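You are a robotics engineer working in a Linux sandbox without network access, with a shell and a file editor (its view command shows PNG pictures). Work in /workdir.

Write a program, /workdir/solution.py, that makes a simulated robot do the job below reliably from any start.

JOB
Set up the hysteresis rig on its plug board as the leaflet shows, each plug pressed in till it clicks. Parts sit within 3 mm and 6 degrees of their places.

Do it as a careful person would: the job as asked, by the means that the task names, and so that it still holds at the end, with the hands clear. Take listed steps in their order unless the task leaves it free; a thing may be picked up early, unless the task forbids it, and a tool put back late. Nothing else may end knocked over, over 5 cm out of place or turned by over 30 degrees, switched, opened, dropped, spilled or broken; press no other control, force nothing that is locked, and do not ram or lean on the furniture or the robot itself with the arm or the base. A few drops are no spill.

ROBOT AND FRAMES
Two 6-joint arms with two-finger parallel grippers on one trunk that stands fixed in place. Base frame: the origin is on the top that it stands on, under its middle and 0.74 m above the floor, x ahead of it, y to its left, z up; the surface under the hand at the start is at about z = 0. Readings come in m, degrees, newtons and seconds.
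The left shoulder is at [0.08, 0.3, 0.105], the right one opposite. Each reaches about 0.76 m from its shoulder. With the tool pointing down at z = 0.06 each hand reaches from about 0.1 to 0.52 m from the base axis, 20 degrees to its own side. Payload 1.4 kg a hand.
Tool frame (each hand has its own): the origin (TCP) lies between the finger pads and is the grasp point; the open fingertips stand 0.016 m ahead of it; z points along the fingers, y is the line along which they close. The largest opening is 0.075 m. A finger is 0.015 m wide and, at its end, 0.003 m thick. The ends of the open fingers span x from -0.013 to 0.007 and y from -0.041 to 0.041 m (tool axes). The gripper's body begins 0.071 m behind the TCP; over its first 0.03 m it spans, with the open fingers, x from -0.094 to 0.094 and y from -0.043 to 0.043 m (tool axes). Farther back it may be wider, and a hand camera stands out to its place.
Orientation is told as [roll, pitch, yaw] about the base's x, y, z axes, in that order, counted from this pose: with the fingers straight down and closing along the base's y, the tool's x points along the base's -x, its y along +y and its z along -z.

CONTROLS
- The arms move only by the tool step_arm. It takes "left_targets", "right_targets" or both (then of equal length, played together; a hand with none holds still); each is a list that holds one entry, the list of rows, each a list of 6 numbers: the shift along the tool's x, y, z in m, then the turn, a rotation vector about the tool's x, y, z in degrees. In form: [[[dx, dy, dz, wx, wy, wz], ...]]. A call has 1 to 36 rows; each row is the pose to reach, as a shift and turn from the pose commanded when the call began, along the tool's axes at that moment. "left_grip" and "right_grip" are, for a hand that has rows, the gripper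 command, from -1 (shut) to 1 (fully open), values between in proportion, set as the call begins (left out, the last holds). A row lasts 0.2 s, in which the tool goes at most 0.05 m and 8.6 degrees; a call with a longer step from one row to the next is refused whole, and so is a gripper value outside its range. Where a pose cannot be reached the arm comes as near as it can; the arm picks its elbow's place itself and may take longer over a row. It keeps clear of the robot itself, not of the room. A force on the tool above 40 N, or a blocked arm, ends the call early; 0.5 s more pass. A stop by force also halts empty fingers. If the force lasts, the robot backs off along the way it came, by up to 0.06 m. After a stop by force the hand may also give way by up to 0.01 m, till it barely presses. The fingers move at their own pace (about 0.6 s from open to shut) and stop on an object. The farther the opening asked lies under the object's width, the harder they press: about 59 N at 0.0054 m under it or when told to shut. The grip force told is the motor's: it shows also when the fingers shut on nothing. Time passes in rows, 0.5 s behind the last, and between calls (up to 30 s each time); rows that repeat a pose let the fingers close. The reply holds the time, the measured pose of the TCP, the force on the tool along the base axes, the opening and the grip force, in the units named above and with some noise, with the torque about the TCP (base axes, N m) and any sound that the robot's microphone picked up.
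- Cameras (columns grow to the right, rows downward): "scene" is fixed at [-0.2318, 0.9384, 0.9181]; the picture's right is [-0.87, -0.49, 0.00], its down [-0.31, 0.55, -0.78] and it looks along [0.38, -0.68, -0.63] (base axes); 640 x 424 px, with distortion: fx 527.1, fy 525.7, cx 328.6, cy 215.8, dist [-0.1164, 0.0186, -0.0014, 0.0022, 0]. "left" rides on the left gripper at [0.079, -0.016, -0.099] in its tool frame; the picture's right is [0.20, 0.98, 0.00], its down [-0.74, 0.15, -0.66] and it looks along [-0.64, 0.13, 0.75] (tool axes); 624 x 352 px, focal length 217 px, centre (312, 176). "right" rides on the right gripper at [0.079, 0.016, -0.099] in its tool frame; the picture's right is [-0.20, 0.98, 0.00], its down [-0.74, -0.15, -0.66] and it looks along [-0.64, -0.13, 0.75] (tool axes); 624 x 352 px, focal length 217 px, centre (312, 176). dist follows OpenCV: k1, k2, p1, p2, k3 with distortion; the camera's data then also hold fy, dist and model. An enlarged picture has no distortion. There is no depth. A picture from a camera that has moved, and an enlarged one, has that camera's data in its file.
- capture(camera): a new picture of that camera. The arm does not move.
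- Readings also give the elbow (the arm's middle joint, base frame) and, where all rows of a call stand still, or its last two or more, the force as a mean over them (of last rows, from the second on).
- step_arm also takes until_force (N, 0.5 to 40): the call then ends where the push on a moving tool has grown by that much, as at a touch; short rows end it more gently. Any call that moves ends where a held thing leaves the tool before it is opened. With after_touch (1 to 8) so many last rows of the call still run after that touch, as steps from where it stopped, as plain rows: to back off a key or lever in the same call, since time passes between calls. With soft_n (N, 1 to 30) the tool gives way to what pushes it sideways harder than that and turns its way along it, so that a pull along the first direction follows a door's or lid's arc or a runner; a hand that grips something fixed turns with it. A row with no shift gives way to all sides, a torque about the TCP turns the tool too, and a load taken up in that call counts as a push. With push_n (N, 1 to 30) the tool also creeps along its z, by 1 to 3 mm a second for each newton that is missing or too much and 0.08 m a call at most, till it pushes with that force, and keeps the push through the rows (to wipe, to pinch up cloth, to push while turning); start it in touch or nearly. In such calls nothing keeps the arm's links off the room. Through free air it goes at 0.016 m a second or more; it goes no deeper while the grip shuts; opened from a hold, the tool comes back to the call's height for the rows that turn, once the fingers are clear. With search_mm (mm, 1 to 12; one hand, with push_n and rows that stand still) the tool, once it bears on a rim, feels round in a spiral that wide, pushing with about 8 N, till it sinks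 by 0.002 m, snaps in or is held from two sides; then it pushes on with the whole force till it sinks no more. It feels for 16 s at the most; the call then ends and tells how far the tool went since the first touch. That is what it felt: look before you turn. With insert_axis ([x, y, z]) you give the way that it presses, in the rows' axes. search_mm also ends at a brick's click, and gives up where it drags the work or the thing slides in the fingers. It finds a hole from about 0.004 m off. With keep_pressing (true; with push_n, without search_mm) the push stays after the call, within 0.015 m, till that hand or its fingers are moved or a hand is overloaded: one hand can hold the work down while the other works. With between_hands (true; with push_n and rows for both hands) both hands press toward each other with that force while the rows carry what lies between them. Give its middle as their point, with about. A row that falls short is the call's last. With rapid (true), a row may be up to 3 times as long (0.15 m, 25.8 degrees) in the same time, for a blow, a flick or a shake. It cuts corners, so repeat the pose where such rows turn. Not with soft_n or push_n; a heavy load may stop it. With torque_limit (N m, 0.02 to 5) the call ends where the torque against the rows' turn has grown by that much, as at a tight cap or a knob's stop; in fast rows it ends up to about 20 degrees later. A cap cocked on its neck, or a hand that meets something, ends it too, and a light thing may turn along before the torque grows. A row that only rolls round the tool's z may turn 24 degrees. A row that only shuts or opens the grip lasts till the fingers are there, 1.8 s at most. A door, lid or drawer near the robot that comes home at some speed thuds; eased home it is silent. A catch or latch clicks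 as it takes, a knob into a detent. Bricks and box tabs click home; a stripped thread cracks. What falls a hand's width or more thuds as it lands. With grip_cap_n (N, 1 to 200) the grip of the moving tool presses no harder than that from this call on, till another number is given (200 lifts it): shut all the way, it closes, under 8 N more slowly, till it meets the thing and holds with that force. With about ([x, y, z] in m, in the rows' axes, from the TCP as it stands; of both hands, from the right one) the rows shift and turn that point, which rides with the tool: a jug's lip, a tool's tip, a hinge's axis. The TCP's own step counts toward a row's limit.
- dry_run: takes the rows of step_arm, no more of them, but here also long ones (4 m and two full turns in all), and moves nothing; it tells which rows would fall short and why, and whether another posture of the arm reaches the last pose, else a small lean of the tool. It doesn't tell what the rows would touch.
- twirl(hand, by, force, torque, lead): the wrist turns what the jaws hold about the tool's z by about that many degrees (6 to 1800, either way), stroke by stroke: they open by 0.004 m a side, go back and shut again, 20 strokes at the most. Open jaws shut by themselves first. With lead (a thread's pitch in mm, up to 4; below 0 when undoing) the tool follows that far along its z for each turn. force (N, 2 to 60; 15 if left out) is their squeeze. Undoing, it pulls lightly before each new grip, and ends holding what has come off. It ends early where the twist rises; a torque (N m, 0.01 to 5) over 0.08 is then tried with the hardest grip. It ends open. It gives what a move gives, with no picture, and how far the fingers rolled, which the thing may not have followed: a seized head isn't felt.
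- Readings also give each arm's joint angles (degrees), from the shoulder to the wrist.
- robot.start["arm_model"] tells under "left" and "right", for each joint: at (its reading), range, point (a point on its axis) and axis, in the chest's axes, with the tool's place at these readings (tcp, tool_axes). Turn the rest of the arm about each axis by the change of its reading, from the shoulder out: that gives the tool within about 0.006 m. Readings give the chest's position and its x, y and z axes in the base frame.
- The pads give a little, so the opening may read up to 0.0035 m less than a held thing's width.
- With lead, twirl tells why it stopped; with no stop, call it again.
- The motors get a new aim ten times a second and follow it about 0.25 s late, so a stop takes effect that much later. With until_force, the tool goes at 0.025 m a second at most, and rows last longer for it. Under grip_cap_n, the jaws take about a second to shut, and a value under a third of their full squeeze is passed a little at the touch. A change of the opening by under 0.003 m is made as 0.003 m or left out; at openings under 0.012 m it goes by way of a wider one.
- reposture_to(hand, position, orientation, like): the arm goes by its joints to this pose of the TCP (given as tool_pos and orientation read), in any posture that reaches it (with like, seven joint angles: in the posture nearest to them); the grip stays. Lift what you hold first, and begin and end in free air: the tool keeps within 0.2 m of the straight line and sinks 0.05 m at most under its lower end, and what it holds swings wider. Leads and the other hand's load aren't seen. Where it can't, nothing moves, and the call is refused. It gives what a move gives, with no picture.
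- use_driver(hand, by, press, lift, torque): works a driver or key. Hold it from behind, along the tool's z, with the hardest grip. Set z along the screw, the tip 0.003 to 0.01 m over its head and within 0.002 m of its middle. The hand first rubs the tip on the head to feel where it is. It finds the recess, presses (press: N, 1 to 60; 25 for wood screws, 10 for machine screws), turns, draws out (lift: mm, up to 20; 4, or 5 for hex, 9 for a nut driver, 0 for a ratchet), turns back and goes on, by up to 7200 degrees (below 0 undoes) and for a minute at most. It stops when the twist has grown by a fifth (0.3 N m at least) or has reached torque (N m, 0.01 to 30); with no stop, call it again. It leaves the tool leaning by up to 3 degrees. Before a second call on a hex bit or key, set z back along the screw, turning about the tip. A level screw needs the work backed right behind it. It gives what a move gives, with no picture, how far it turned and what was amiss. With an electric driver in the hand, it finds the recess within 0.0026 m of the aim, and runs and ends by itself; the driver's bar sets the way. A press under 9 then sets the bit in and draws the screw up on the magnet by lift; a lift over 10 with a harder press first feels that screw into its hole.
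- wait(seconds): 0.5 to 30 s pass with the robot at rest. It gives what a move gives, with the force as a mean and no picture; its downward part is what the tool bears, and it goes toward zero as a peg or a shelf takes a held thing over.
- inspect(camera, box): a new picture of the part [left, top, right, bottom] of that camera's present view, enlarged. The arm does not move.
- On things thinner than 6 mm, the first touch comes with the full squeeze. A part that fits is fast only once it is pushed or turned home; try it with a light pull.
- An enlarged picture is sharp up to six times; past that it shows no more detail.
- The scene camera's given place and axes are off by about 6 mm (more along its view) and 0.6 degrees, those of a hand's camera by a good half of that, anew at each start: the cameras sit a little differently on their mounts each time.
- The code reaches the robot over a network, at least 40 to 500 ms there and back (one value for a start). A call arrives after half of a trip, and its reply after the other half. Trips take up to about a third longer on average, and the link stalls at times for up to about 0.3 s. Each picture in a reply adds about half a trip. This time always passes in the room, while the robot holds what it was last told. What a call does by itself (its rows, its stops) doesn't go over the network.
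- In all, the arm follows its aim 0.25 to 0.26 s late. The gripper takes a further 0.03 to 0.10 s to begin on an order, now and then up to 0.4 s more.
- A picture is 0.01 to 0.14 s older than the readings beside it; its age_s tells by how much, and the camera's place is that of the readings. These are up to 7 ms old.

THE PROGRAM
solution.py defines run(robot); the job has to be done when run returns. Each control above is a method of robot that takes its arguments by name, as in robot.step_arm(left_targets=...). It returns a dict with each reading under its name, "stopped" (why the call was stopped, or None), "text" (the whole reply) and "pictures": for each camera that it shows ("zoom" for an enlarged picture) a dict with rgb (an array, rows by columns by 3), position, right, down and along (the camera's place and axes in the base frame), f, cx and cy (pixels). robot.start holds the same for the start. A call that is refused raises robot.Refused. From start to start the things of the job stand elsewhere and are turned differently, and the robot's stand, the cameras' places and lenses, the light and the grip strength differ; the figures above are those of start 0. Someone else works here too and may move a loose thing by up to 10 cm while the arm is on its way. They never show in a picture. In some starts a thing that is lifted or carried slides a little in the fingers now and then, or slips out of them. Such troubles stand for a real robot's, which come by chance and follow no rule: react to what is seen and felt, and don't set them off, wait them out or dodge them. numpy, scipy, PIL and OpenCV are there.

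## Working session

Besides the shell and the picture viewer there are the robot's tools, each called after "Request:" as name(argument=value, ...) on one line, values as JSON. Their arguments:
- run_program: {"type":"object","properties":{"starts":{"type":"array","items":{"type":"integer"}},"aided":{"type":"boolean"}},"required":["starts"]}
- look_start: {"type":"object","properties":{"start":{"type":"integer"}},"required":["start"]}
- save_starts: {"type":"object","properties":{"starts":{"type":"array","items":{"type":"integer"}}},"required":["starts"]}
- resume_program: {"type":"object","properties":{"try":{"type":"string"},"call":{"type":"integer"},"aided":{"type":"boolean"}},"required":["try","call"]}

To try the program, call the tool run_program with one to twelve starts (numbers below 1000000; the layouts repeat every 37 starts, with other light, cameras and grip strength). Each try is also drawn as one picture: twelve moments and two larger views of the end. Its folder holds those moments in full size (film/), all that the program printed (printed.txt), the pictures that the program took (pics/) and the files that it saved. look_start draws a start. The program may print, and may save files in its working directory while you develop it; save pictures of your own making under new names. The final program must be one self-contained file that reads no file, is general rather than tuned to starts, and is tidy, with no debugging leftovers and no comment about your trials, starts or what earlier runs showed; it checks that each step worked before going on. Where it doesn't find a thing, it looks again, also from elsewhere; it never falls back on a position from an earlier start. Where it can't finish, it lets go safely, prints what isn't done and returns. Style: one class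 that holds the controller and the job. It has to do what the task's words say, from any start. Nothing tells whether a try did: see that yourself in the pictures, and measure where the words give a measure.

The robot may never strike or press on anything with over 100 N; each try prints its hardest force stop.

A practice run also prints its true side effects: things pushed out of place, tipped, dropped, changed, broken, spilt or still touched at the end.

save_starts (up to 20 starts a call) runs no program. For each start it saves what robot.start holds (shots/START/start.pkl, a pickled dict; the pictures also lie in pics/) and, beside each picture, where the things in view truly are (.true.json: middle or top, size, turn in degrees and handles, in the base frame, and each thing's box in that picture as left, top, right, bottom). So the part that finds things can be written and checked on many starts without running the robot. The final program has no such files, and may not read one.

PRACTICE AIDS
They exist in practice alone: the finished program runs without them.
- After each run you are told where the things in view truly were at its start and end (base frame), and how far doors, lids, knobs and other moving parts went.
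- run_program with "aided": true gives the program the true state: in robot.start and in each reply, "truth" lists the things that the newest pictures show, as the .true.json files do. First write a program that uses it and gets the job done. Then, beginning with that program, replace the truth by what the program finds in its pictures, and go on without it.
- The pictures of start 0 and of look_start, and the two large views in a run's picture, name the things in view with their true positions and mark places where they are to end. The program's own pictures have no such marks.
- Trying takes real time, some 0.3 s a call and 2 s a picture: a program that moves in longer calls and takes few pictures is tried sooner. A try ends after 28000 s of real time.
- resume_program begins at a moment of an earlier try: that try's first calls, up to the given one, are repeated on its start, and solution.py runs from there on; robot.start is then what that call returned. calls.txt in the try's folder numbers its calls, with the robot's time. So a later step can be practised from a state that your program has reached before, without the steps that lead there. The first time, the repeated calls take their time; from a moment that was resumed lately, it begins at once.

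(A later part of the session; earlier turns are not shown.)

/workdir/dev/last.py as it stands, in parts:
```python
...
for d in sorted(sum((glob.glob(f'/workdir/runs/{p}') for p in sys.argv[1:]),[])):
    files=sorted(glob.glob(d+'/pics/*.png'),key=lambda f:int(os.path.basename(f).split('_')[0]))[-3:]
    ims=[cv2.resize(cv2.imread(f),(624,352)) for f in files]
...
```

Request:
run_program(starts=[652831,341088,772998,396373,676888,486826,612764,435139,941446,284909,628730,297044])

```text
start 652831: the program ran to its end; ended at 1048 s after 569 calls; force stops 0; side effects: none; picture: runs/051_start652831/film.png
truly, at the start (base frame, m): plug board middle [0.358, -0.068, 0.019], turned -94.0 degrees; ferrite core middle [0.442, 0.164, 0.043], turned -36.0 degrees; red coil middle [0.356, 0.199, 0.028], turned -92.0 degrees; blue coil middle [0.461, 0.322, 0.026], turned -101.0 degrees; ferrite yoke middle [0.266, 0.221, 0.022], turned -33.0 degrees; fuse plug middle [0.355, -0.392, 0.027], turned -90.0 degrees; yellow resistor plug middle [0.289, -0.34, 0.027], turned -90.0 degrees; orange resistor plug middle [0.479, -0.43, 0.009], turned 160.0 degrees; capacitor plug middle [0.355, -0.288, 0.027], turned -90.0 degrees; link plug middle [0.289, -0.288, 0.027], turned -90.0 degrees; link plug middle [0.433, -0.458, 0.009], turned 10.0 degrees; link plug middle [0.355, -0.34, 0.027], turned -90.0 degrees; link plug middle [0.421, -0.34, 0.027], turned -90.0 degrees; link plug middle [0.495, -0.335, 0.009], turned -116.0 degrees; plug block middle [0.355, -0.34, 0.01], turned -90.0 degrees; coil board middle [0.352, 0.242, 0.004], turned -92.0 degrees
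truly, at the end (base frame, m): plug board middle [0.357, -0.068, 0.019], turned -94.0 degrees; ferrite core middle [0.397, -0.071, 0.061], turned -94.0 degrees; red coil middle [0.399, -0.037, 0.066], turned 176.0 degrees; blue coil middle [0.395, -0.105, 0.066], turned -4.0 degrees; ferrite yoke middle [0.397, -0.071, 0.103], turned 86.0 degrees; fuse plug middle [0.406, 0.069, 0.033], turned 86.0 degrees; yellow resistor plug middle [0.313, 0.055, 0.033], turned 86.0 degrees; orange resistor plug middle [0.388, -0.21, 0.034], turned -94.0 degrees; capacitor plug middle [0.298, -0.185, 0.033], turned -94.0 degrees; link plug middle [0.391, -0.162, 0.033], turned -94.0 degrees; link plug middle [0.302, -0.125, 0.034], turned -94.0 degrees; link plug middle [0.309, -0.005, 0.033], turned -94.0 degrees; link plug middle [0.403, 0.021, 0.034], turned -94.0 degrees; link plug middle [0.306, -0.065, 0.033], turned 86.0 degrees; blue t-shirt middle [0.287, 0.523, 0.044], its own corners (two of the hem, then the upper outer ends) [[0.193, 0.514, 0.003], [0.297, 0.541, 0.002], [0.206, 0.394, 0.012], [0.218, 0.582, 0.001]], the middle of its top edge [0.397, 0.49, 0.005], 12% lying open; plug block middle [0.355, -0.34, 0.01], turned -90.0 degrees
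The hysteresis rig is set up.

start 341088: the program ran to its end; ended at 1224 s after 611 calls; force stops 0; side effects: none; picture: runs/051_start341088/film.png
truly, at the start (base frame, m): plug board middle [0.334, 0.111, 0.019], turned -89.0 degrees; ferrite core middle [0.361, 0.438, 0.043], turned 89.0 degrees; red coil middle [0.384, 0.339, 0.028], turned -70.0 degrees; blue coil middle [0.306, 0.416, 0.028], turned -73.0 degrees; ferrite yoke middle [0.229, 0.383, 0.022], turned -83.0 degrees; fuse plug middle [0.305, -0.242, 0.027], turned -90.0 degrees; yellow resistor plug middle [0.239, -0.19, 0.027], turned -90.0 degrees; orange resistor plug middle [0.2, -0.084, 0.009], turned 25.0 degrees; capacitor plug middle [0.363, -0.077, 0.009], turned 173.0 degrees; link plug middle [0.255, -0.081, 0.009], turned 87.0 degrees; link plug middle [0.239, -0.242, 0.027], turned -90.0 degrees; link plug middle [0.305, -0.19, 0.027], turned -90.0 degrees; link plug middle [0.366, -0.315, 0.009], turned -74.0 degrees; link plug middle [0.25, -0.313, 0.009], turned -94.0 degrees; coil board middle [0.296, 0.391, 0.004], turned -83.0 degrees; plug block middle [0.305, -0.19, 0.01], turned -90.0 degrees
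truly, at the end (base frame, m): plug board middle [0.334, 0.111, 0.019], turned -89.0 degrees; ferrite core middle [0.374, 0.111, 0.061], turned -89.0 degrees; red coil middle [0.374, 0.145, 0.066], turned -89.0 degrees; blue coil middle [0.374, 0.077, 0.066], turned 91.0 degrees; ferrite yoke middle [0.374, 0.111, 0.103], turned 90.0 degrees; fuse plug middle [0.372, 0.252, 0.033], turned 91.0 degrees; yellow resistor plug middle [0.281, 0.231, 0.033], turned -89.0 degrees; capacitor plug middle [0.284, -0.009, 0.033], turned -89.0 degrees; link plug middle [0.283, 0.051, 0.033], turned -89.0 degrees; link plug middle [0.282, 0.171, 0.033], turned -89.0 degrees; link plug middle [0.373, 0.204, 0.033], turned -89.0 degrees; link plug middle [0.282, 0.111, 0.033], turned 91.0 degrees; yellow lens cloth middle [0.23, -0.482, 0.022], its own corners [[0.196, -0.401, 0.001], [0.187, -0.474, 0.018], [0.246, -0.615, 0.001], [0.199, -0.498, 0.028]], 18% lying open; coil board middle [0.296, 0.391, 0.004], turned -83.0 degrees; blue t-shirt middle [0.237, 0.673, 0.044], its own corners (two of the hem, then the upper outer ends) [[0.143, 0.664, 0.003], [0.247, 0.691, 0.002], [0.156, 0.544, 0.012], [0.168, 0.732, 0.001]], the middle of its top edge [0.347, 0.64, 0.005], 12% lying open; plug block middle [0.306, -0.19, 0.01], turned -90.0 degrees
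The hysteresis rig is set up.

start 772998: the program ran to its end; ended at 1587 s after 750 calls; force stops 0; side effects: none; picture: runs/051_start772998/film.png
truly, at the start (base frame, m): plug board middle [0.316, 0.064, 0.019], turned -176.0 degrees; ferrite core middle [0.437, 0.386, 0.043], turned -128.0 degrees; red coil middle [0.39, 0.286, 0.028], turned 168.0 degrees; ferrite yoke middle [0.303, 0.252, 0.022], turned -42.0 degrees; fuse plug middle [0.355, -0.292, 0.027], turned -90.0 degrees; yellow resistor plug middle [0.289, -0.24, 0.027], turned -90.0 degrees; orange resistor plug middle [0.421, -0.188, 0.027], turned -90.0 degrees; capacitor plug middle [0.386, -0.113, 0.009], turned 67.0 degrees; link plug middle [0.289, -0.188, 0.027], turned -90.0 degrees; link plug middle [0.289, -0.292, 0.027], turned -90.0 degrees; link plug middle [0.355, -0.24, 0.027], turned -90.0 degrees; link plug middle [0.263, -0.344, 0.009], turned -3.0 degrees; link plug middle [0.479, -0.299, 0.009], turned -95.0 degrees; coil board middle [0.358, 0.317, 0.004], turned -91.0 degrees; plug block middle [0.355, -0.24, 0.01], turned -90.0 degrees; hysteresis rig leaflet middle [0.617, -0.179, 0.133], turned -90.0 degrees
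truly, at the end (base frame, m): plug board middle [0.316, 0.064, 0.019], turned -176.0 degrees; ferrite core middle [0.32, 0.025, 0.061], turned -176.0 degrees; red coil middle [0.354, 0.028, 0.066], turned 94.0 degrees; blue coil middle [0.286, 0.022, 0.066], turned -86.0 degrees; ferrite yoke middle [0.32, 0.025, 0.103], turned 4.0 degrees; fuse plug middle [0.459, 0.035, 0.034], turned -176.0 degrees; yellow resistor plug middle [0.432, 0.126, 0.033], turned -176.0 degrees; orange resistor plug middle [0.18, 0.013, 0.033], turned -176.0 degrees; capacitor plug middle [0.193, 0.107, 0.033], turned 4.0 degrees; link plug middle [0.372, 0.121, 0.033], turned 4.0 degrees; link plug middle [0.411, 0.031, 0.034], turned -176.0 degrees; link plug middle [0.312, 0.116, 0.033], turned 4.0 degrees; link plug middle [0.253, 0.111, 0.033], turned -176.0 degrees; link plug middle [0.228, 0.017, 0.034], turned 4.0 degrees; yellow lens cloth middle [0.28, -0.532, 0.022], its own corners [[0.246, -0.451, 0.001], [0.237, -0.524, 0.018], [0.296, -0.665, 0.001], [0.249, -0.548, 0.028]], 18% lying open; blue t-shirt middle [0.287, 0.623, 0.044], its own corners (two of the hem, then the upper outer ends) [[0.193, 0.614, 0.003], [0.297, 0.641, 0.002], [0.206, 0.494, 0.012], [0.218, 0.682, 0.001]], the middle of its top edge [0.397, 0.59, 0.005], 12% lying open
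Looking again: the capacitor plug is not where it was
Looking again: the ferrite core has slid in the fingers
The hysteresis rig is set up.

start 396373: the program ran to its end; ended at 2031 s after 1333 calls; force stops 0; side effects: none; picture: runs/051_start396373/film.png
truly, at the start (base frame, m): plug board middle [0.375, -0.05, 0.019], turned -90.0 degrees; ferrite core middle [0.435, 0.318, 0.043], turned -84.0 degrees; blue coil middle [0.359, 0.275, 0.028], turned 114.0 degrees; ferrite yoke middle [0.263, 0.299, 0.019], turned -40.0 degrees; fuse plug middle [0.208, -0.396, 0.009], turned -10.0 degrees; yellow resistor plug middle [0.289, -0.34, 0.027], turned -90.0 degrees; orange resistor plug middle [0.421, -0.288, 0.027], turned -90.0 degrees; capacitor plug middle [0.355, -0.288, 0.027], turned -90.0 degrees; link plug middle [0.289, -0.288, 0.027], turned -90.0 degrees; link plug middle [0.289, -0.392, 0.027], turned -90.0 degrees; link plug middle [0.328, -0.237, 0.013], turned -90.0 degrees; link plug middle [0.421, -0.34, 0.027], turned -90.0 degrees; link plug middle [0.41, -0.237, 0.013], turned 90.0 degrees; plug block middle [0.355, -0.34, 0.01], turned -90.0 degrees; coil board middle [0.361, 0.252, 0.004], turned -89.0 degrees; hysteresis rig leaflet middle [0.61, -0.295, 0.133], turned -91.0 degrees
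truly, at the end (base frame, m): plug board middle [0.375, -0.05, 0.019], turned -90.0 degrees; ferrite core middle [0.199, 0.075, 0.035], turned -156.0 degrees; red coil middle [0.42, -0.021, 0.058], turned 93.0 degrees; blue coil middle [0.359, 0.275, 0.028], turned 114.0 degrees; ferrite yoke middle [0.263, 0.299, 0.019], turned -40.0 degrees; fuse plug middle [0.415, 0.09, 0.033], turned 90.0 degrees; yellow resistor plug middle [0.323, 0.07, 0.033], turned 90.0 degrees; link plug middle [0.415, 0.042, 0.033], turned -90.0 degrees; link plug middle [0.323, 0.01, 0.033], turned 90.0 degrees; link plug middle [0.415, -0.142, 0.034], turned -90.0 degrees; link plug middle [0.323, -0.05, 0.033], turned -90.0 degrees; blue t-shirt middle [0.287, 0.522, 0.043], its own corners (two of the hem, then the upper outer ends) [[0.193, 0.514, 0.003], [0.297, 0.541, 0.002], [0.208, 0.393, 0.012], [0.218, 0.582, 0.001]], the middle of its top edge [0.397, 0.49, 0.005], 12% lying open; plug block middle [0.354, -0.341, 0.01], turned -90.0 degrees; yellow lens cloth middle [0.28, -0.632, 0.022], its own corners [[0.246, -0.551, 0.001], [0.237, -0.624, 0.018], [0.296, -0.765, 0.001], [0.249, -0.648, 0.028]], 18% lying open; coil board middle [0.361, 0.252, 0.004], turned -89.0 degrees; hysteresis rig leaflet middle [0.61, -0.295, 0.133], turned -91.0 degrees
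Looking again: the fuse plug is not where it was
Looking again: the red coil is not where it was
Looking again: there is no free way
Looking again: the arm fell short
Looking again: the arm fell short
Looking again: the arm fell short
Looking again: the arm fell short
Looking again: the arm fell short
Looking again: the arm fell short
Looking again: the arm fell short
Looking again: the arm fell short
Looking again: the arm fell short
Looking again: the arm fell short
Looking again: the arm fell short
Not in place: ferrite core, red coil, blue coil, ferrite yoke

start 676888: the program ran to its end; ended at 1017 s after 517 calls; force stops 0; side effects: none; picture: runs/051_start676888/film.png
truly, at the start (base frame, m): plug board middle [0.325, -0.004, 0.019], turned 94.0 degrees; ferrite core middle [0.51, 0.366, 0.01], turned -87.0 degrees; red coil middle [0.439, 0.262, 0.028], turned 116.0 degrees; blue coil middle [0.351, 0.235, 0.028], turned -84.0 degrees; ferrite yoke middle [0.241, 0.256, 0.019], turned -113.0 degrees; fuse plug middle [0.355, -0.342, 0.027], turned -90.0 degrees; yellow resistor plug middle [0.289, -0.29, 0.027], turned -90.0 degrees; orange resistor plug middle [0.421, -0.238, 0.027], turned -90.0 degrees; capacitor plug middle [0.427, -0.185, 0.011], turned 94.0 degrees; link plug middle [0.289, -0.238, 0.027], turned -90.0 degrees; link plug middle [0.271, -0.398, 0.009], turned 66.0 degrees; link plug middle [0.478, -0.255, 0.009], turned 15.0 degrees; link plug middle [0.421, -0.29, 0.027], turned -90.0 degrees; link plug middle [0.421, -0.342, 0.027], turned -90.0 degrees; plug block middle [0.355, -0.29, 0.01], turned -90.0 degrees; coil board middle [0.353, 0.302, 0.004], turned -91.0 degrees
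truly, at the end (base frame, m): plug board middle [0.325, -0.004, 0.019], turned 94.0 degrees; ferrite core middle [0.284, -0.008, 0.061], turned -86.0 degrees; red coil middle [0.287, -0.042, 0.066], turned 94.0 degrees; blue coil middle [0.282, 0.026, 0.066], turned -86.0 degrees; ferrite yoke middle [0.285, -0.008, 0.103], turned -86.0 degrees; fuse plug middle [0.295, -0.147, 0.034], turned -86.0 degrees; yellow resistor plug middle [0.385, -0.12, 0.034], turned -86.0 degrees; orange resistor plug middle [0.275, 0.133, 0.033], turned -86.0 degrees; capacitor plug middle [0.368, 0.119, 0.034], turned -86.0 degrees; link plug middle [0.373, 0.059, 0.033], turned -86.0 degrees; link plug middle [0.381, -0.061, 0.033], turned 94.0 degrees; link plug middle [0.292, -0.099, 0.033], turned -86.0 degrees; link plug middle [0.377, -0.001, 0.033], turned -86.0 degrees; link plug middle [0.279, 0.085, 0.033], turned 94.0 degrees; blue t-shirt middle [0.287, 0.573, 0.044], its own corners (two of the hem, then the upper outer ends) [[0.193, 0.564, 0.003], [0.297, 0.591, 0.002], [0.206, 0.444, 0.012], [0.218, 0.632, 0.001]], the middle of its top edge [0.397, 0.54, 0.005], 12% lying open; yellow lens cloth middle [0.28, -0.582, 0.022], its own corners [[0.246, -0.501, 0.001], [0.237, -0.574, 0.018], [0.296, -0.715, 0.001], [0.249, -0.598, 0.028]], 18% lying open
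The hysteresis rig is set up.

start 486826: the program ran to its end; ended at 1248 s after 586 calls; force stops 0; side effects: none; picture: runs/051_start486826/film.png
truly, at the start (base frame, m): plug board middle [0.271, -0.051, 0.019], turned -133.0 degrees; ferrite core middle [0.406, 0.268, 0.043], turned 1.0 degrees; red coil middle [0.306, 0.204, 0.028], turned -96.0 degrees; blue coil middle [0.365, 0.34, 0.026], turned 18.0 degrees; ferrite yoke middle [0.274, 0.305, 0.022], turned 28.0 degrees; fuse plug middle [0.305, -0.392, 0.027], turned -90.0 degrees; yellow resistor plug middle [0.239, -0.34, 0.027], turned -90.0 degrees; capacitor plug middle [0.305, -0.288, 0.027], turned -90.0 degrees; link plug middle [0.239, -0.288, 0.027], turned -90.0 degrees; link plug middle [0.239, -0.392, 0.027], turned -90.0 degrees; link plug middle [0.305, -0.34, 0.027], turned -90.0 degrees; link plug middle [0.447, -0.33, 0.009], turned -7.0 degrees; link plug middle [0.418, -0.461, 0.009], turned 105.0 degrees; plug block middle [0.305, -0.34, 0.01], turned -90.0 degrees; coil board middle [0.306, 0.247, 0.004], turned -96.0 degrees; hysteresis rig leaflet middle [0.573, -0.273, 0.133], turned -92.0 degrees
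truly, at the end (base frame, m): plug board middle [0.271, -0.051, 0.019], turned -133.0 degrees; ferrite core middle [0.3, -0.077, 0.061], turned -133.0 degrees; red coil middle [0.323, -0.052, 0.066], turned -133.0 degrees; blue coil middle [0.278, -0.103, 0.066], turned -133.0 degrees; ferrite yoke middle [0.301, -0.077, 0.103], turned 47.0 degrees; yellow resistor plug middle [0.314, 0.072, 0.033], turned 47.0 degrees; orange resistor plug middle [0.205, -0.181, 0.033], turned -133.0 degrees; capacitor plug middle [0.152, -0.105, 0.034], turned 47.0 degrees; link plug middle [0.363, -0.01, 0.033], turned -133.0 degrees; link plug middle [0.233, -0.016, 0.034], turned 47.0 degrees; link plug middle [0.273, 0.028, 0.033], turned -133.0 degrees; link plug middle [0.238, -0.145, 0.033], turned -133.0 degrees; link plug middle [0.192, -0.06, 0.034], turned -133.0 degrees; blue t-shirt middle [0.237, 0.523, 0.044], its own corners (two of the hem, then the upper outer ends) [[0.143, 0.514, 0.003], [0.247, 0.541, 0.002], [0.156, 0.394, 0.012], [0.168, 0.582, 0.001]], the middle of its top edge [0.347, 0.49, 0.005], 12% lying open; plug block middle [0.304, -0.341, 0.01], turned -90.0 degrees; yellow lens cloth middle [0.23, -0.632, 0.022], its own corners [[0.196, -0.551, 0.001], [0.187, -0.624, 0.018], [0.246, -0.765, 0.001], [0.199, -0.648, 0.028]], 18% lying open
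The hysteresis rig is set up.

start 612764: the program ran to its end; ended at 1493 s after 765 calls; force stops 0; side effects: none; picture: runs/051_start612764/film.png
truly, at the start (base frame, m): plug board middle [0.368, 0.064, 0.019], turned -89.0 degrees; ferrite core middle [0.34, 0.418, 0.043], turned -3.0 degrees; red coil middle [0.361, 0.3, 0.028], turned -37.0 degrees; blue coil middle [0.344, 0.369, 0.028], turned -177.0 degrees; ferrite yoke middle [0.25, 0.347, 0.019], turned -24.0 degrees; fuse plug middle [0.284, -0.367, 0.009], turned -127.0 degrees; yellow resistor plug middle [0.415, -0.131, 0.009], turned 173.0 degrees; orange resistor plug middle [0.464, -0.136, 0.009], turned 174.0 degrees; capacitor plug middle [0.345, -0.131, 0.009], turned -137.0 degrees; link plug middle [0.205, -0.212, 0.009], turned 180.0 degrees; link plug middle [0.289, -0.292, 0.027], turned -90.0 degrees; link plug middle [0.355, -0.24, 0.027], turned -90.0 degrees; link plug middle [0.498, -0.308, 0.009], turned -169.0 degrees; link plug middle [0.421, -0.292, 0.027], turned -90.0 degrees; plug block middle [0.355, -0.24, 0.01], turned -90.0 degrees; coil board middle [0.349, 0.351, 0.004], turned -87.0 degrees
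truly, at the end (base frame, m): plug board middle [0.368, 0.063, 0.019], turned -89.0 degrees; ferrite core middle [0.408, 0.064, 0.061], turned -89.0 degrees; red coil middle [0.408, 0.098, 0.066], turned -179.0 degrees; blue coil middle [0.409, 0.03, 0.066], turned 1.0 degrees; ferrite yoke middle [0.408, 0.064, 0.103], turned 91.0 degrees; fuse plug middle [0.405, 0.204, 0.033], turned -89.0 degrees; yellow resistor plug middle [0.314, 0.182, 0.033], turned 91.0 degrees; orange resistor plug middle [0.41, -0.076, 0.033], turned -89.0 degrees; capacitor plug middle [0.318, -0.057, 0.033], turned 91.0 degrees; link plug middle [0.409, -0.028, 0.034], turned -89.0 degrees; link plug middle [0.316, 0.063, 0.033], turned 91.0 degrees; link plug middle [0.406, 0.156, 0.033], turned 91.0 degrees; link plug middle [0.317, 0.003, 0.033], turned 91.0 degrees; link plug middle [0.315, 0.122, 0.033], turned -89.0 degrees; yellow lens cloth middle [0.28, -0.532, 0.022], its own corners [[0.246, -0.451, 0.001], [0.237, -0.524, 0.018], [0.296, -0.665, 0.001], [0.249, -0.548, 0.028]], 18% lying open; coil board middle [0.349, 0.351, 0.004], turned -87.0 degrees
Looking again: stopped in row 6 (right hand): the held thing left the tool; the commanded pose is now the measured one
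The hysteresis rig is set up.

start 435139: the program ran to its end; ended at 1363 s after 746 calls; force stops 1, the hardest at 46 N; side effects: none; picture: runs/051_start435139/film.png
truly, at the start (base frame, m): plug board middle [0.263, 0.034, 0.019], turned -23.0 degrees; ferrite core middle [0.363, 0.378, 0.043], turned -68.0 degrees; red coil middle [0.328, 0.297, 0.028], turned -96.0 degrees; blue coil middle [0.216, 0.389, 0.026], turned -59.0 degrees; ferrite yoke middle [0.242, 0.282, 0.019], turned -86.0 degrees; fuse plug middle [0.382, -0.356, 0.009], turned 58.0 degrees; yellow resistor plug middle [0.281, -0.363, 0.009], turned 72.0 degrees; orange resistor plug middle [0.439, -0.254, 0.009], turned 1.0 degrees; capacitor plug middle [0.305, -0.188, 0.027], turned -90.0 degrees; link plug middle [0.32, -0.119, 0.009], turned 138.0 degrees; link plug middle [0.157, -0.263, 0.009], turned 50.0 degrees; link plug middle [0.179, -0.171, 0.009], turned 89.0 degrees; link plug middle [0.371, -0.24, 0.027], turned -90.0 degrees; link plug middle [0.371, -0.292, 0.027], turned -90.0 degrees; coil board middle [0.327, 0.34, 0.004], turned -96.0 degrees; plug block middle [0.305, -0.24, 0.01], turned -90.0 degrees
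truly, at the end (base frame, m): plug board middle [0.263, 0.034, 0.019], turned -23.0 degrees; ferrite core middle [0.279, 0.071, 0.061], turned -23.0 degrees; red coil middle [0.247, 0.084, 0.066], turned 157.0 degrees; blue coil middle [0.31, 0.059, 0.066], turned 67.0 degrees; ferrite yoke middle [0.279, 0.071, 0.103], turned -23.0 degrees; fuse plug middle [0.149, 0.125, 0.033], turned -23.0 degrees; yellow resistor plug middle [0.132, 0.032, 0.034], turned -23.0 degrees; orange resistor plug middle [0.407, 0.017, 0.033], turned -23.0 degrees; capacitor plug middle [0.353, -0.061, 0.034], turned -23.0 degrees; link plug middle [0.242, -0.014, 0.034], turned 157.0 degrees; link plug middle [0.187, 0.009, 0.034], turned -23.0 degrees; link plug middle [0.298, -0.037, 0.033], turned 157.0 degrees; link plug middle [0.363, 0.035, 0.033], turned 157.0 degrees; link plug middle [0.193, 0.106, 0.033], turned -23.0 degrees; yellow lens cloth middle [0.23, -0.532, 0.022], its own corners [[0.196, -0.451, 0.001], [0.187, -0.524, 0.018], [0.246, -0.665, 0.001], [0.199, -0.548, 0.028]], 18% lying open; coil board middle [0.327, 0.34, 0.004], turned -96.0 degrees
Looking again: stopped in row 4 (right hand): the force on the tool passed its limit at 46 N (the readings are from after the stop); the commanded pose is now the measured one
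The hysteresis rig is set up.

start 941446: the program ran to its end; ended at 1196 s after 644 calls; force stops 0; side effects: none; picture: runs/051_start941446/film.png
truly, at the start (base frame, m): plug board middle [0.388, 0.048, 0.019], turned -90.0 degrees; ferrite core middle [0.447, 0.279, 0.043], turned -164.0 degrees; red coil middle [0.463, 0.366, 0.027], turned 63.0 degrees; blue coil middle [0.343, 0.267, 0.028], turned 87.0 degrees; ferrite yoke middle [0.241, 0.336, 0.019], turned 160.0 degrees; fuse plug middle [0.315, -0.139, 0.015], turned -87.0 degrees; yellow resistor plug middle [0.289, -0.24, 0.027], turned -90.0 degrees; orange resistor plug middle [0.421, -0.188, 0.027], turned -90.0 degrees; capacitor plug middle [0.4, -0.138, 0.015], turned -88.0 degrees; link plug middle [0.289, -0.188, 0.027], turned -90.0 degrees; link plug middle [0.212, -0.296, 0.009], turned -100.0 degrees; link plug middle [0.491, -0.154, 0.009], turned 66.0 degrees; link plug middle [0.421, -0.24, 0.027], turned -90.0 degrees; link plug middle [0.421, -0.292, 0.027], turned -90.0 degrees; plug block middle [0.355, -0.24, 0.01], turned -90.0 degrees; coil board middle [0.35, 0.35, 0.004], turned -91.0 degrees
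truly, at the end (base frame, m): plug board middle [0.388, 0.048, 0.019], turned -90.0 degrees; ferrite core middle [0.427, 0.048, 0.061], turned 90.0 degrees; red coil middle [0.427, 0.082, 0.066], turned 90.0 degrees; blue coil middle [0.427, 0.014, 0.066], turned 0.0 degrees; ferrite yoke middle [0.427, 0.048, 0.103], turned -90.0 degrees; fuse plug middle [0.426, 0.189, 0.034], turned 90.0 degrees; yellow resistor plug middle [0.335, 0.168, 0.033], turned -90.0 degrees; orange resistor plug middle [0.429, -0.091, 0.033], turned -90.0 degrees; capacitor plug middle [0.337, -0.072, 0.033], turned -90.0 degrees; link plug middle [0.427, 0.141, 0.033], turned -90.0 degrees; link plug middle [0.336, 0.048, 0.033], turned -90.0 degrees; link plug middle [0.337, -0.012, 0.034], turned 90.0 degrees; link plug middle [0.335, 0.108, 0.033], turned -90.0 degrees; link plug middle [0.429, -0.043, 0.033], turned -90.0 degrees; yellow lens cloth middle [0.28, -0.532, 0.022], its own corners [[0.246, -0.451, 0.001], [0.237, -0.524, 0.018], [0.296, -0.665, 0.001], [0.249, -0.548, 0.028]], 18% lying open; coil board middle [0.35, 0.35, 0.004], turned -91.0 degrees
Looking again: stopped in row 6 (right hand): the held thing left the tool; the commanded pose is now the measured one
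The hysteresis rig is set up.

start 284909: the program ran to its end; ended at 1291 s after 571 calls; force stops 0; side effects: none; picture: runs/051_start284909/film.png
truly, at the start (base frame, m): plug board middle [0.375, 0.15, 0.019], turned -90.0 degrees; ferrite core middle [0.361, 0.474, 0.043], turned -1.0 degrees; red coil middle [0.454, 0.354, 0.026], turned -177.0 degrees; blue coil middle [0.37, 0.541, 0.026], turned 1.0 degrees; ferrite yoke middle [0.291, 0.392, 0.022], turned -145.0 degrees; fuse plug middle [0.312, -0.26, 0.009], turned -85.0 degrees; yellow resistor plug middle [0.227, -0.204, 0.009], turned 91.0 degrees; orange resistor plug middle [0.267, -0.036, 0.013], turned 76.0 degrees; capacitor plug middle [0.355, -0.088, 0.027], turned -90.0 degrees; link plug middle [0.289, -0.088, 0.027], turned -90.0 degrees; link plug middle [0.48, -0.088, 0.009], turned -92.0 degrees; link plug middle [0.355, -0.14, 0.027], turned -90.0 degrees; link plug middle [0.421, -0.268, 0.009], turned 65.0 degrees; link plug middle [0.421, -0.192, 0.027], turned -90.0 degrees; coil board middle [0.355, 0.444, 0.004], turned -87.0 degrees; plug block middle [0.355, -0.14, 0.01], turned -90.0 degrees
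truly, at the end (base frame, m): plug board middle [0.375, 0.15, 0.019], turned -90.0 degrees; red coil middle [0.415, 0.183, 0.066], turned 180.0 degrees; blue coil middle [0.414, 0.115, 0.066], turned -90.0 degrees; ferrite yoke middle [0.414, 0.149, 0.103], turned -90.0 degrees; fuse plug middle [0.415, 0.29, 0.034], turned -90.0 degrees; yellow resistor plug middle [0.323, 0.27, 0.034], turned 90.0 degrees; orange resistor plug middle [0.415, 0.01, 0.033], turned 90.0 degrees; capacitor plug middle [0.323, 0.03, 0.033], turned -90.0 degrees; link plug middle [0.415, 0.242, 0.033], turned 90.0 degrees; link plug middle [0.323, 0.09, 0.033], turned -90.0 degrees; link plug middle [0.323, 0.21, 0.034], turned -90.0 degrees; link plug middle [0.415, 0.058, 0.034], turned -90.0 degrees; link plug middle [0.323, 0.15, 0.033], turned -90.0 degrees; yellow lens cloth middle [0.28, -0.432, 0.022], its own corners [[0.246, -0.351, 0.001], [0.237, -0.424, 0.018], [0.296, -0.565, 0.001], [0.249, -0.448, 0.028]], 18% lying open; coil board middle [0.355, 0.444, 0.004], turned -87.0 degrees; blue t-shirt middle [0.287, 0.723, 0.044], its own corners (two of the hem, then the upper outer ends) [[0.193, 0.714, 0.003], [0.297, 0.741, 0.002], [0.206, 0.594, 0.012], [0.218, 0.782, 0.001]], the middle of its top edge [0.397, 0.69, 0.005], 12% lying open
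The hysteresis rig is set up.

start 628730: the program ran to its end; ended at 2635 s after 1663 calls; force stops 0; side effects: none; picture: runs/051_start628730/film.png
truly, at the start (base frame, m): plug board middle [0.306, -0.093, 0.019], turned -173.0 degrees; ferrite core middle [0.457, 0.183, 0.043], turned 36.0 degrees; red coil middle [0.387, 0.197, 0.028], turned -87.0 degrees; blue coil middle [0.311, 0.153, 0.028], turned -86.0 degrees; ferrite yoke middle [0.454, 0.317, 0.022], turned 2.0 degrees; fuse plug middle [0.355, -0.392, 0.027], turned -90.0 degrees; yellow resistor plug middle [0.435, -0.449, 0.009], turned -106.0 degrees; orange resistor plug middle [0.421, -0.288, 0.027], turned -90.0 degrees; capacitor plug middle [0.355, -0.288, 0.027], turned -90.0 degrees; link plug middle [0.213, -0.397, 0.009], turned 90.0 degrees; link plug middle [0.276, -0.456, 0.009], turned 8.0 degrees; link plug middle [0.383, -0.215, 0.009], turned -143.0 degrees; link plug middle [0.25, -0.236, 0.009], turned -7.0 degrees; coil board middle [0.38, 0.239, 0.004], turned -87.0 degrees; plug block middle [0.355, -0.34, 0.01], turned -90.0 degrees; hysteresis rig leaflet middle [0.613, -0.277, 0.133], turned -86.0 degrees
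truly, at the end (base frame, m): plug board middle [0.306, -0.093, 0.019], turned -173.0 degrees; ferrite core middle [0.311, -0.133, 0.061], turned 7.0 degrees; red coil middle [0.345, -0.128, 0.066], turned 7.0 degrees; blue coil middle [0.278, -0.138, 0.066], turned -173.0 degrees; ferrite yoke middle [0.149, 0.108, 0.014], turned 6.0 degrees; fuse plug middle [0.45, -0.116, 0.033], turned 7.0 degrees; yellow resistor plug middle [0.419, -0.027, 0.033], turned -173.0 degrees; orange resistor plug middle [0.172, -0.15, 0.034], turned -173.0 degrees; capacitor plug middle [0.181, -0.057, 0.034], turned 7.0 degrees; link plug middle [0.359, -0.034, 0.034], turned -173.0 degrees; link plug middle [0.22, -0.144, 0.033], turned -173.0 degrees; link plug middle [0.3, -0.041, 0.033], turned -173.0 degrees; link plug middle [0.402, -0.121, 0.033], turned -173.0 degrees; link plug middle [0.24, -0.049, 0.034], turned -173.0 degrees; blue t-shirt middle [0.287, 0.523, 0.044], its own corners (two of the hem, then the upper outer ends) [[0.193, 0.514, 0.003], [0.297, 0.541, 0.002], [0.206, 0.394, 0.012], [0.218, 0.582, 0.001]], the middle of its top edge [0.397, 0.49, 0.005], 12% lying open; plug block middle [0.354, -0.342, 0.01], turned -90.0 degrees
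Looking again: stopped in row 11 (left hand): the held thing left the tool; the commanded pose is now the measured one
Looking again: there was no way to bring the ferrite yoke
Looking again: there was no way to bring the ferrite yoke
Looking again: there was no way to bring the ferrite yoke
Looking again: there was no way to bring the ferrite yoke
Looking again: there was no way to bring the ferrite yoke
Looking again: there was no way to bring the ferrite yoke
Looking again: there was no way to bring the ferrite yoke
Looking again: there was no way to bring the ferrite yoke
Looking again: there was no way to bring the ferrite yoke
Looking again: there was no way to bring the ferrite yoke
Looking again: there was no way to bring the ferrite yoke
Looking again: there was no way to bring the ferrite yoke
Looking again: there was no way to bring the ferrite yoke
Not in place: ferrite yoke

start 297044: the program ran to its end; ended at 1244 s after 727 calls; force stops 0; side effects: none; picture: runs/051_start297044/film.png
truly, at the start (base frame, m): plug board middle [0.315, 0.054, 0.019], turned -6.0 degrees; ferrite core middle [0.356, 0.394, 0.043], turned 64.0 degrees; red coil middle [0.343, 0.255, 0.026], turned -70.0 degrees; blue coil middle [0.451, 0.445, 0.025], turned -81.0 degrees; ferrite yoke middle [0.268, 0.384, 0.022], turned 148.0 degrees; fuse plug middle [0.491, -0.296, 0.009], turned -20.0 degrees; yellow resistor plug middle [0.289, -0.24, 0.027], turned -90.0 degrees; orange resistor plug middle [0.421, -0.188, 0.027], turned -90.0 degrees; capacitor plug middle [0.355, -0.188, 0.027], turned -90.0 degrees; link plug middle [0.481, -0.241, 0.009], turned 120.0 degrees; link plug middle [0.413, -0.344, 0.009], turned -37.0 degrees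; link plug middle [0.355, -0.24, 0.027], turned -90.0 degrees; link plug middle [0.421, -0.24, 0.027], turned -90.0 degrees; link plug middle [0.421, -0.292, 0.027], turned -90.0 degrees; plug block middle [0.355, -0.24, 0.01], turned -90.0 degrees; coil board middle [0.351, 0.35, 0.004], turned -93.0 degrees
truly, at the end (base frame, m): plug board middle [0.315, 0.054, 0.019], turned -6.0 degrees; ferrite core middle [0.32, 0.094, 0.061], turned -6.0 degrees; red coil middle [0.286, 0.098, 0.066], turned -96.0 degrees; blue coil middle [0.354, 0.091, 0.066], turned 174.0 degrees; ferrite yoke middle [0.32, 0.095, 0.103], turned 174.0 degrees; fuse plug middle [0.18, 0.108, 0.033], turned -6.0 degrees; yellow resistor plug middle [0.191, 0.014, 0.034], turned 174.0 degrees; orange resistor plug middle [0.459, 0.08, 0.034], turned -6.0 degrees; capacitor plug middle [0.43, -0.01, 0.033], turned 174.0 degrees; link plug middle [0.251, 0.008, 0.033], turned -6.0 degrees; link plug middle [0.31, 0.002, 0.034], turned 174.0 degrees; link plug middle [0.228, 0.103, 0.033], turned 174.0 degrees; link plug middle [0.411, 0.085, 0.033], turned -6.0 degrees; link plug middle [0.37, -0.004, 0.033], turned 174.0 degrees; yellow lens cloth middle [0.28, -0.532, 0.022], its own corners [[0.246, -0.451, 0.001], [0.237, -0.524, 0.018], [0.296, -0.665, 0.001], [0.249, -0.548, 0.028]], 18% lying open; coil board middle [0.351, 0.35, 0.004], turned -93.0 degrees
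Looking again: stopped in row 5 (left hand): the held thing left the tool; the commanded pose is now the measured one
The hysteresis rig is set up.
```

```bash
cd /workdir; d=runs/051_start396373; ls $d/film; wc -l $d/calls.txt; head -5 $d/calls.txt | cut -c1-300; ls $d/pics | tail -3; ls $d/pics | wc -l
```

```text
00_0s.png
01_51s.png
02_88s.png
03_202s.png
04_356s.png
05_490s.png
06_748s.png
07_975s.png
08_1204s.png
09_1484s.png
10_1734s.png
11_2031s.png
1333 runs/051_start396373/calls.txt
1 2.7 s step_arm
2 5.5 s step_arm
3 7.6 s step_arm
4 7.9 s inspect
5 8.2 s inspect
997_right.png
999_zoom.json
999_zoom.png
1498
```

View /workdir/runs/051_start396373/film.png

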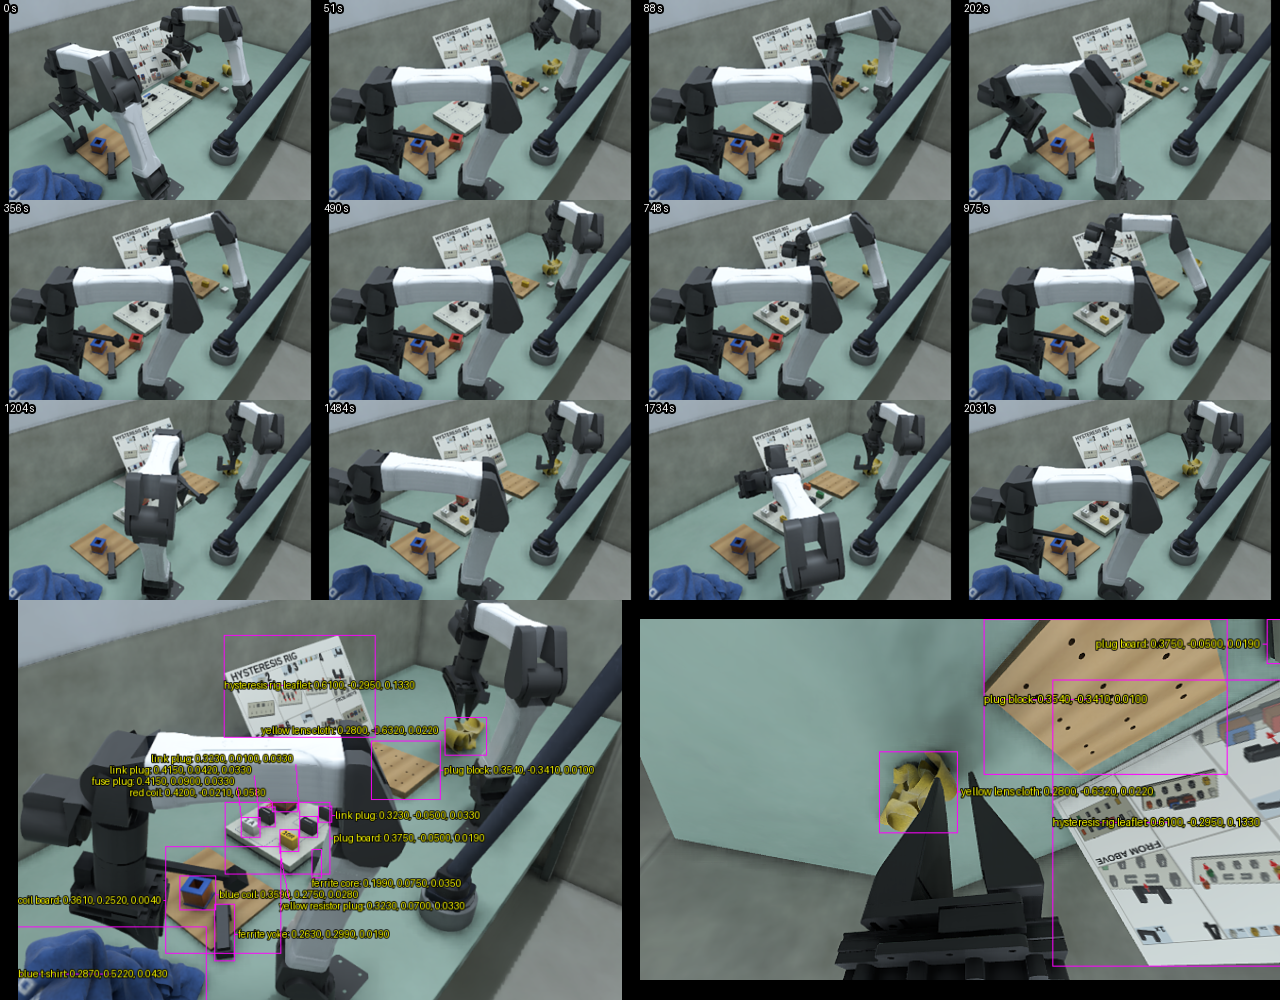

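```bash
cd /workdir; d=runs/051_start396373; cat > dev/strip.py <<'E'
# strip.py RUN t0 t1 [every]: the pictures of a run between two times, as a contact sheet
import sys,glob,os,cv2,numpy as np
d='/workdir/runs/'+sys.argv[1];t0,t1=float(sys.argv[2]),float(sys.argv[3]);ev=int(sys.argv[4]) if len(sys.argv)>4 else 1
calls=[l.split() for l in open(d+'/calls.txt')]
shots=[(int(c[0]),float(c[1])) for c in calls if c[3] in('inspect','capture')]
files=sorted((f for f in glob.glob(d+'/pics/*.png') if not os.path.basename(f).startswith('000')),key=lambda f:int(os.path.basename(f).split('_')[0]))
ims=[]
for (c,t),f in list(zip(shots[::-1],files[::-1]))[::-1]:
    if t0<=t<=t1:
        im=cv2.resize(cv2.imread(f),(312,176),interpolation=cv2.INTER_AREA);cv2.putText(im,f'{t:.0f}s c{c} {os.path.basename(f)[:4]}',(3,14),0,.5,(0,0,255),2);ims.append(im)
ims=ims[::ev];print(len(shots),len(files),len(ims));ims+=[ims[0]*0]*(-len(ims)%6)
cv2.imwrite('/workdir/viz/strip.png',np.vstack([np.hstack(ims[i:i+6]) for i in range(0,len(ims),6)]))
E
python dev/strip.py 051_start396373 780 1000
```

```text
746 746 28
```

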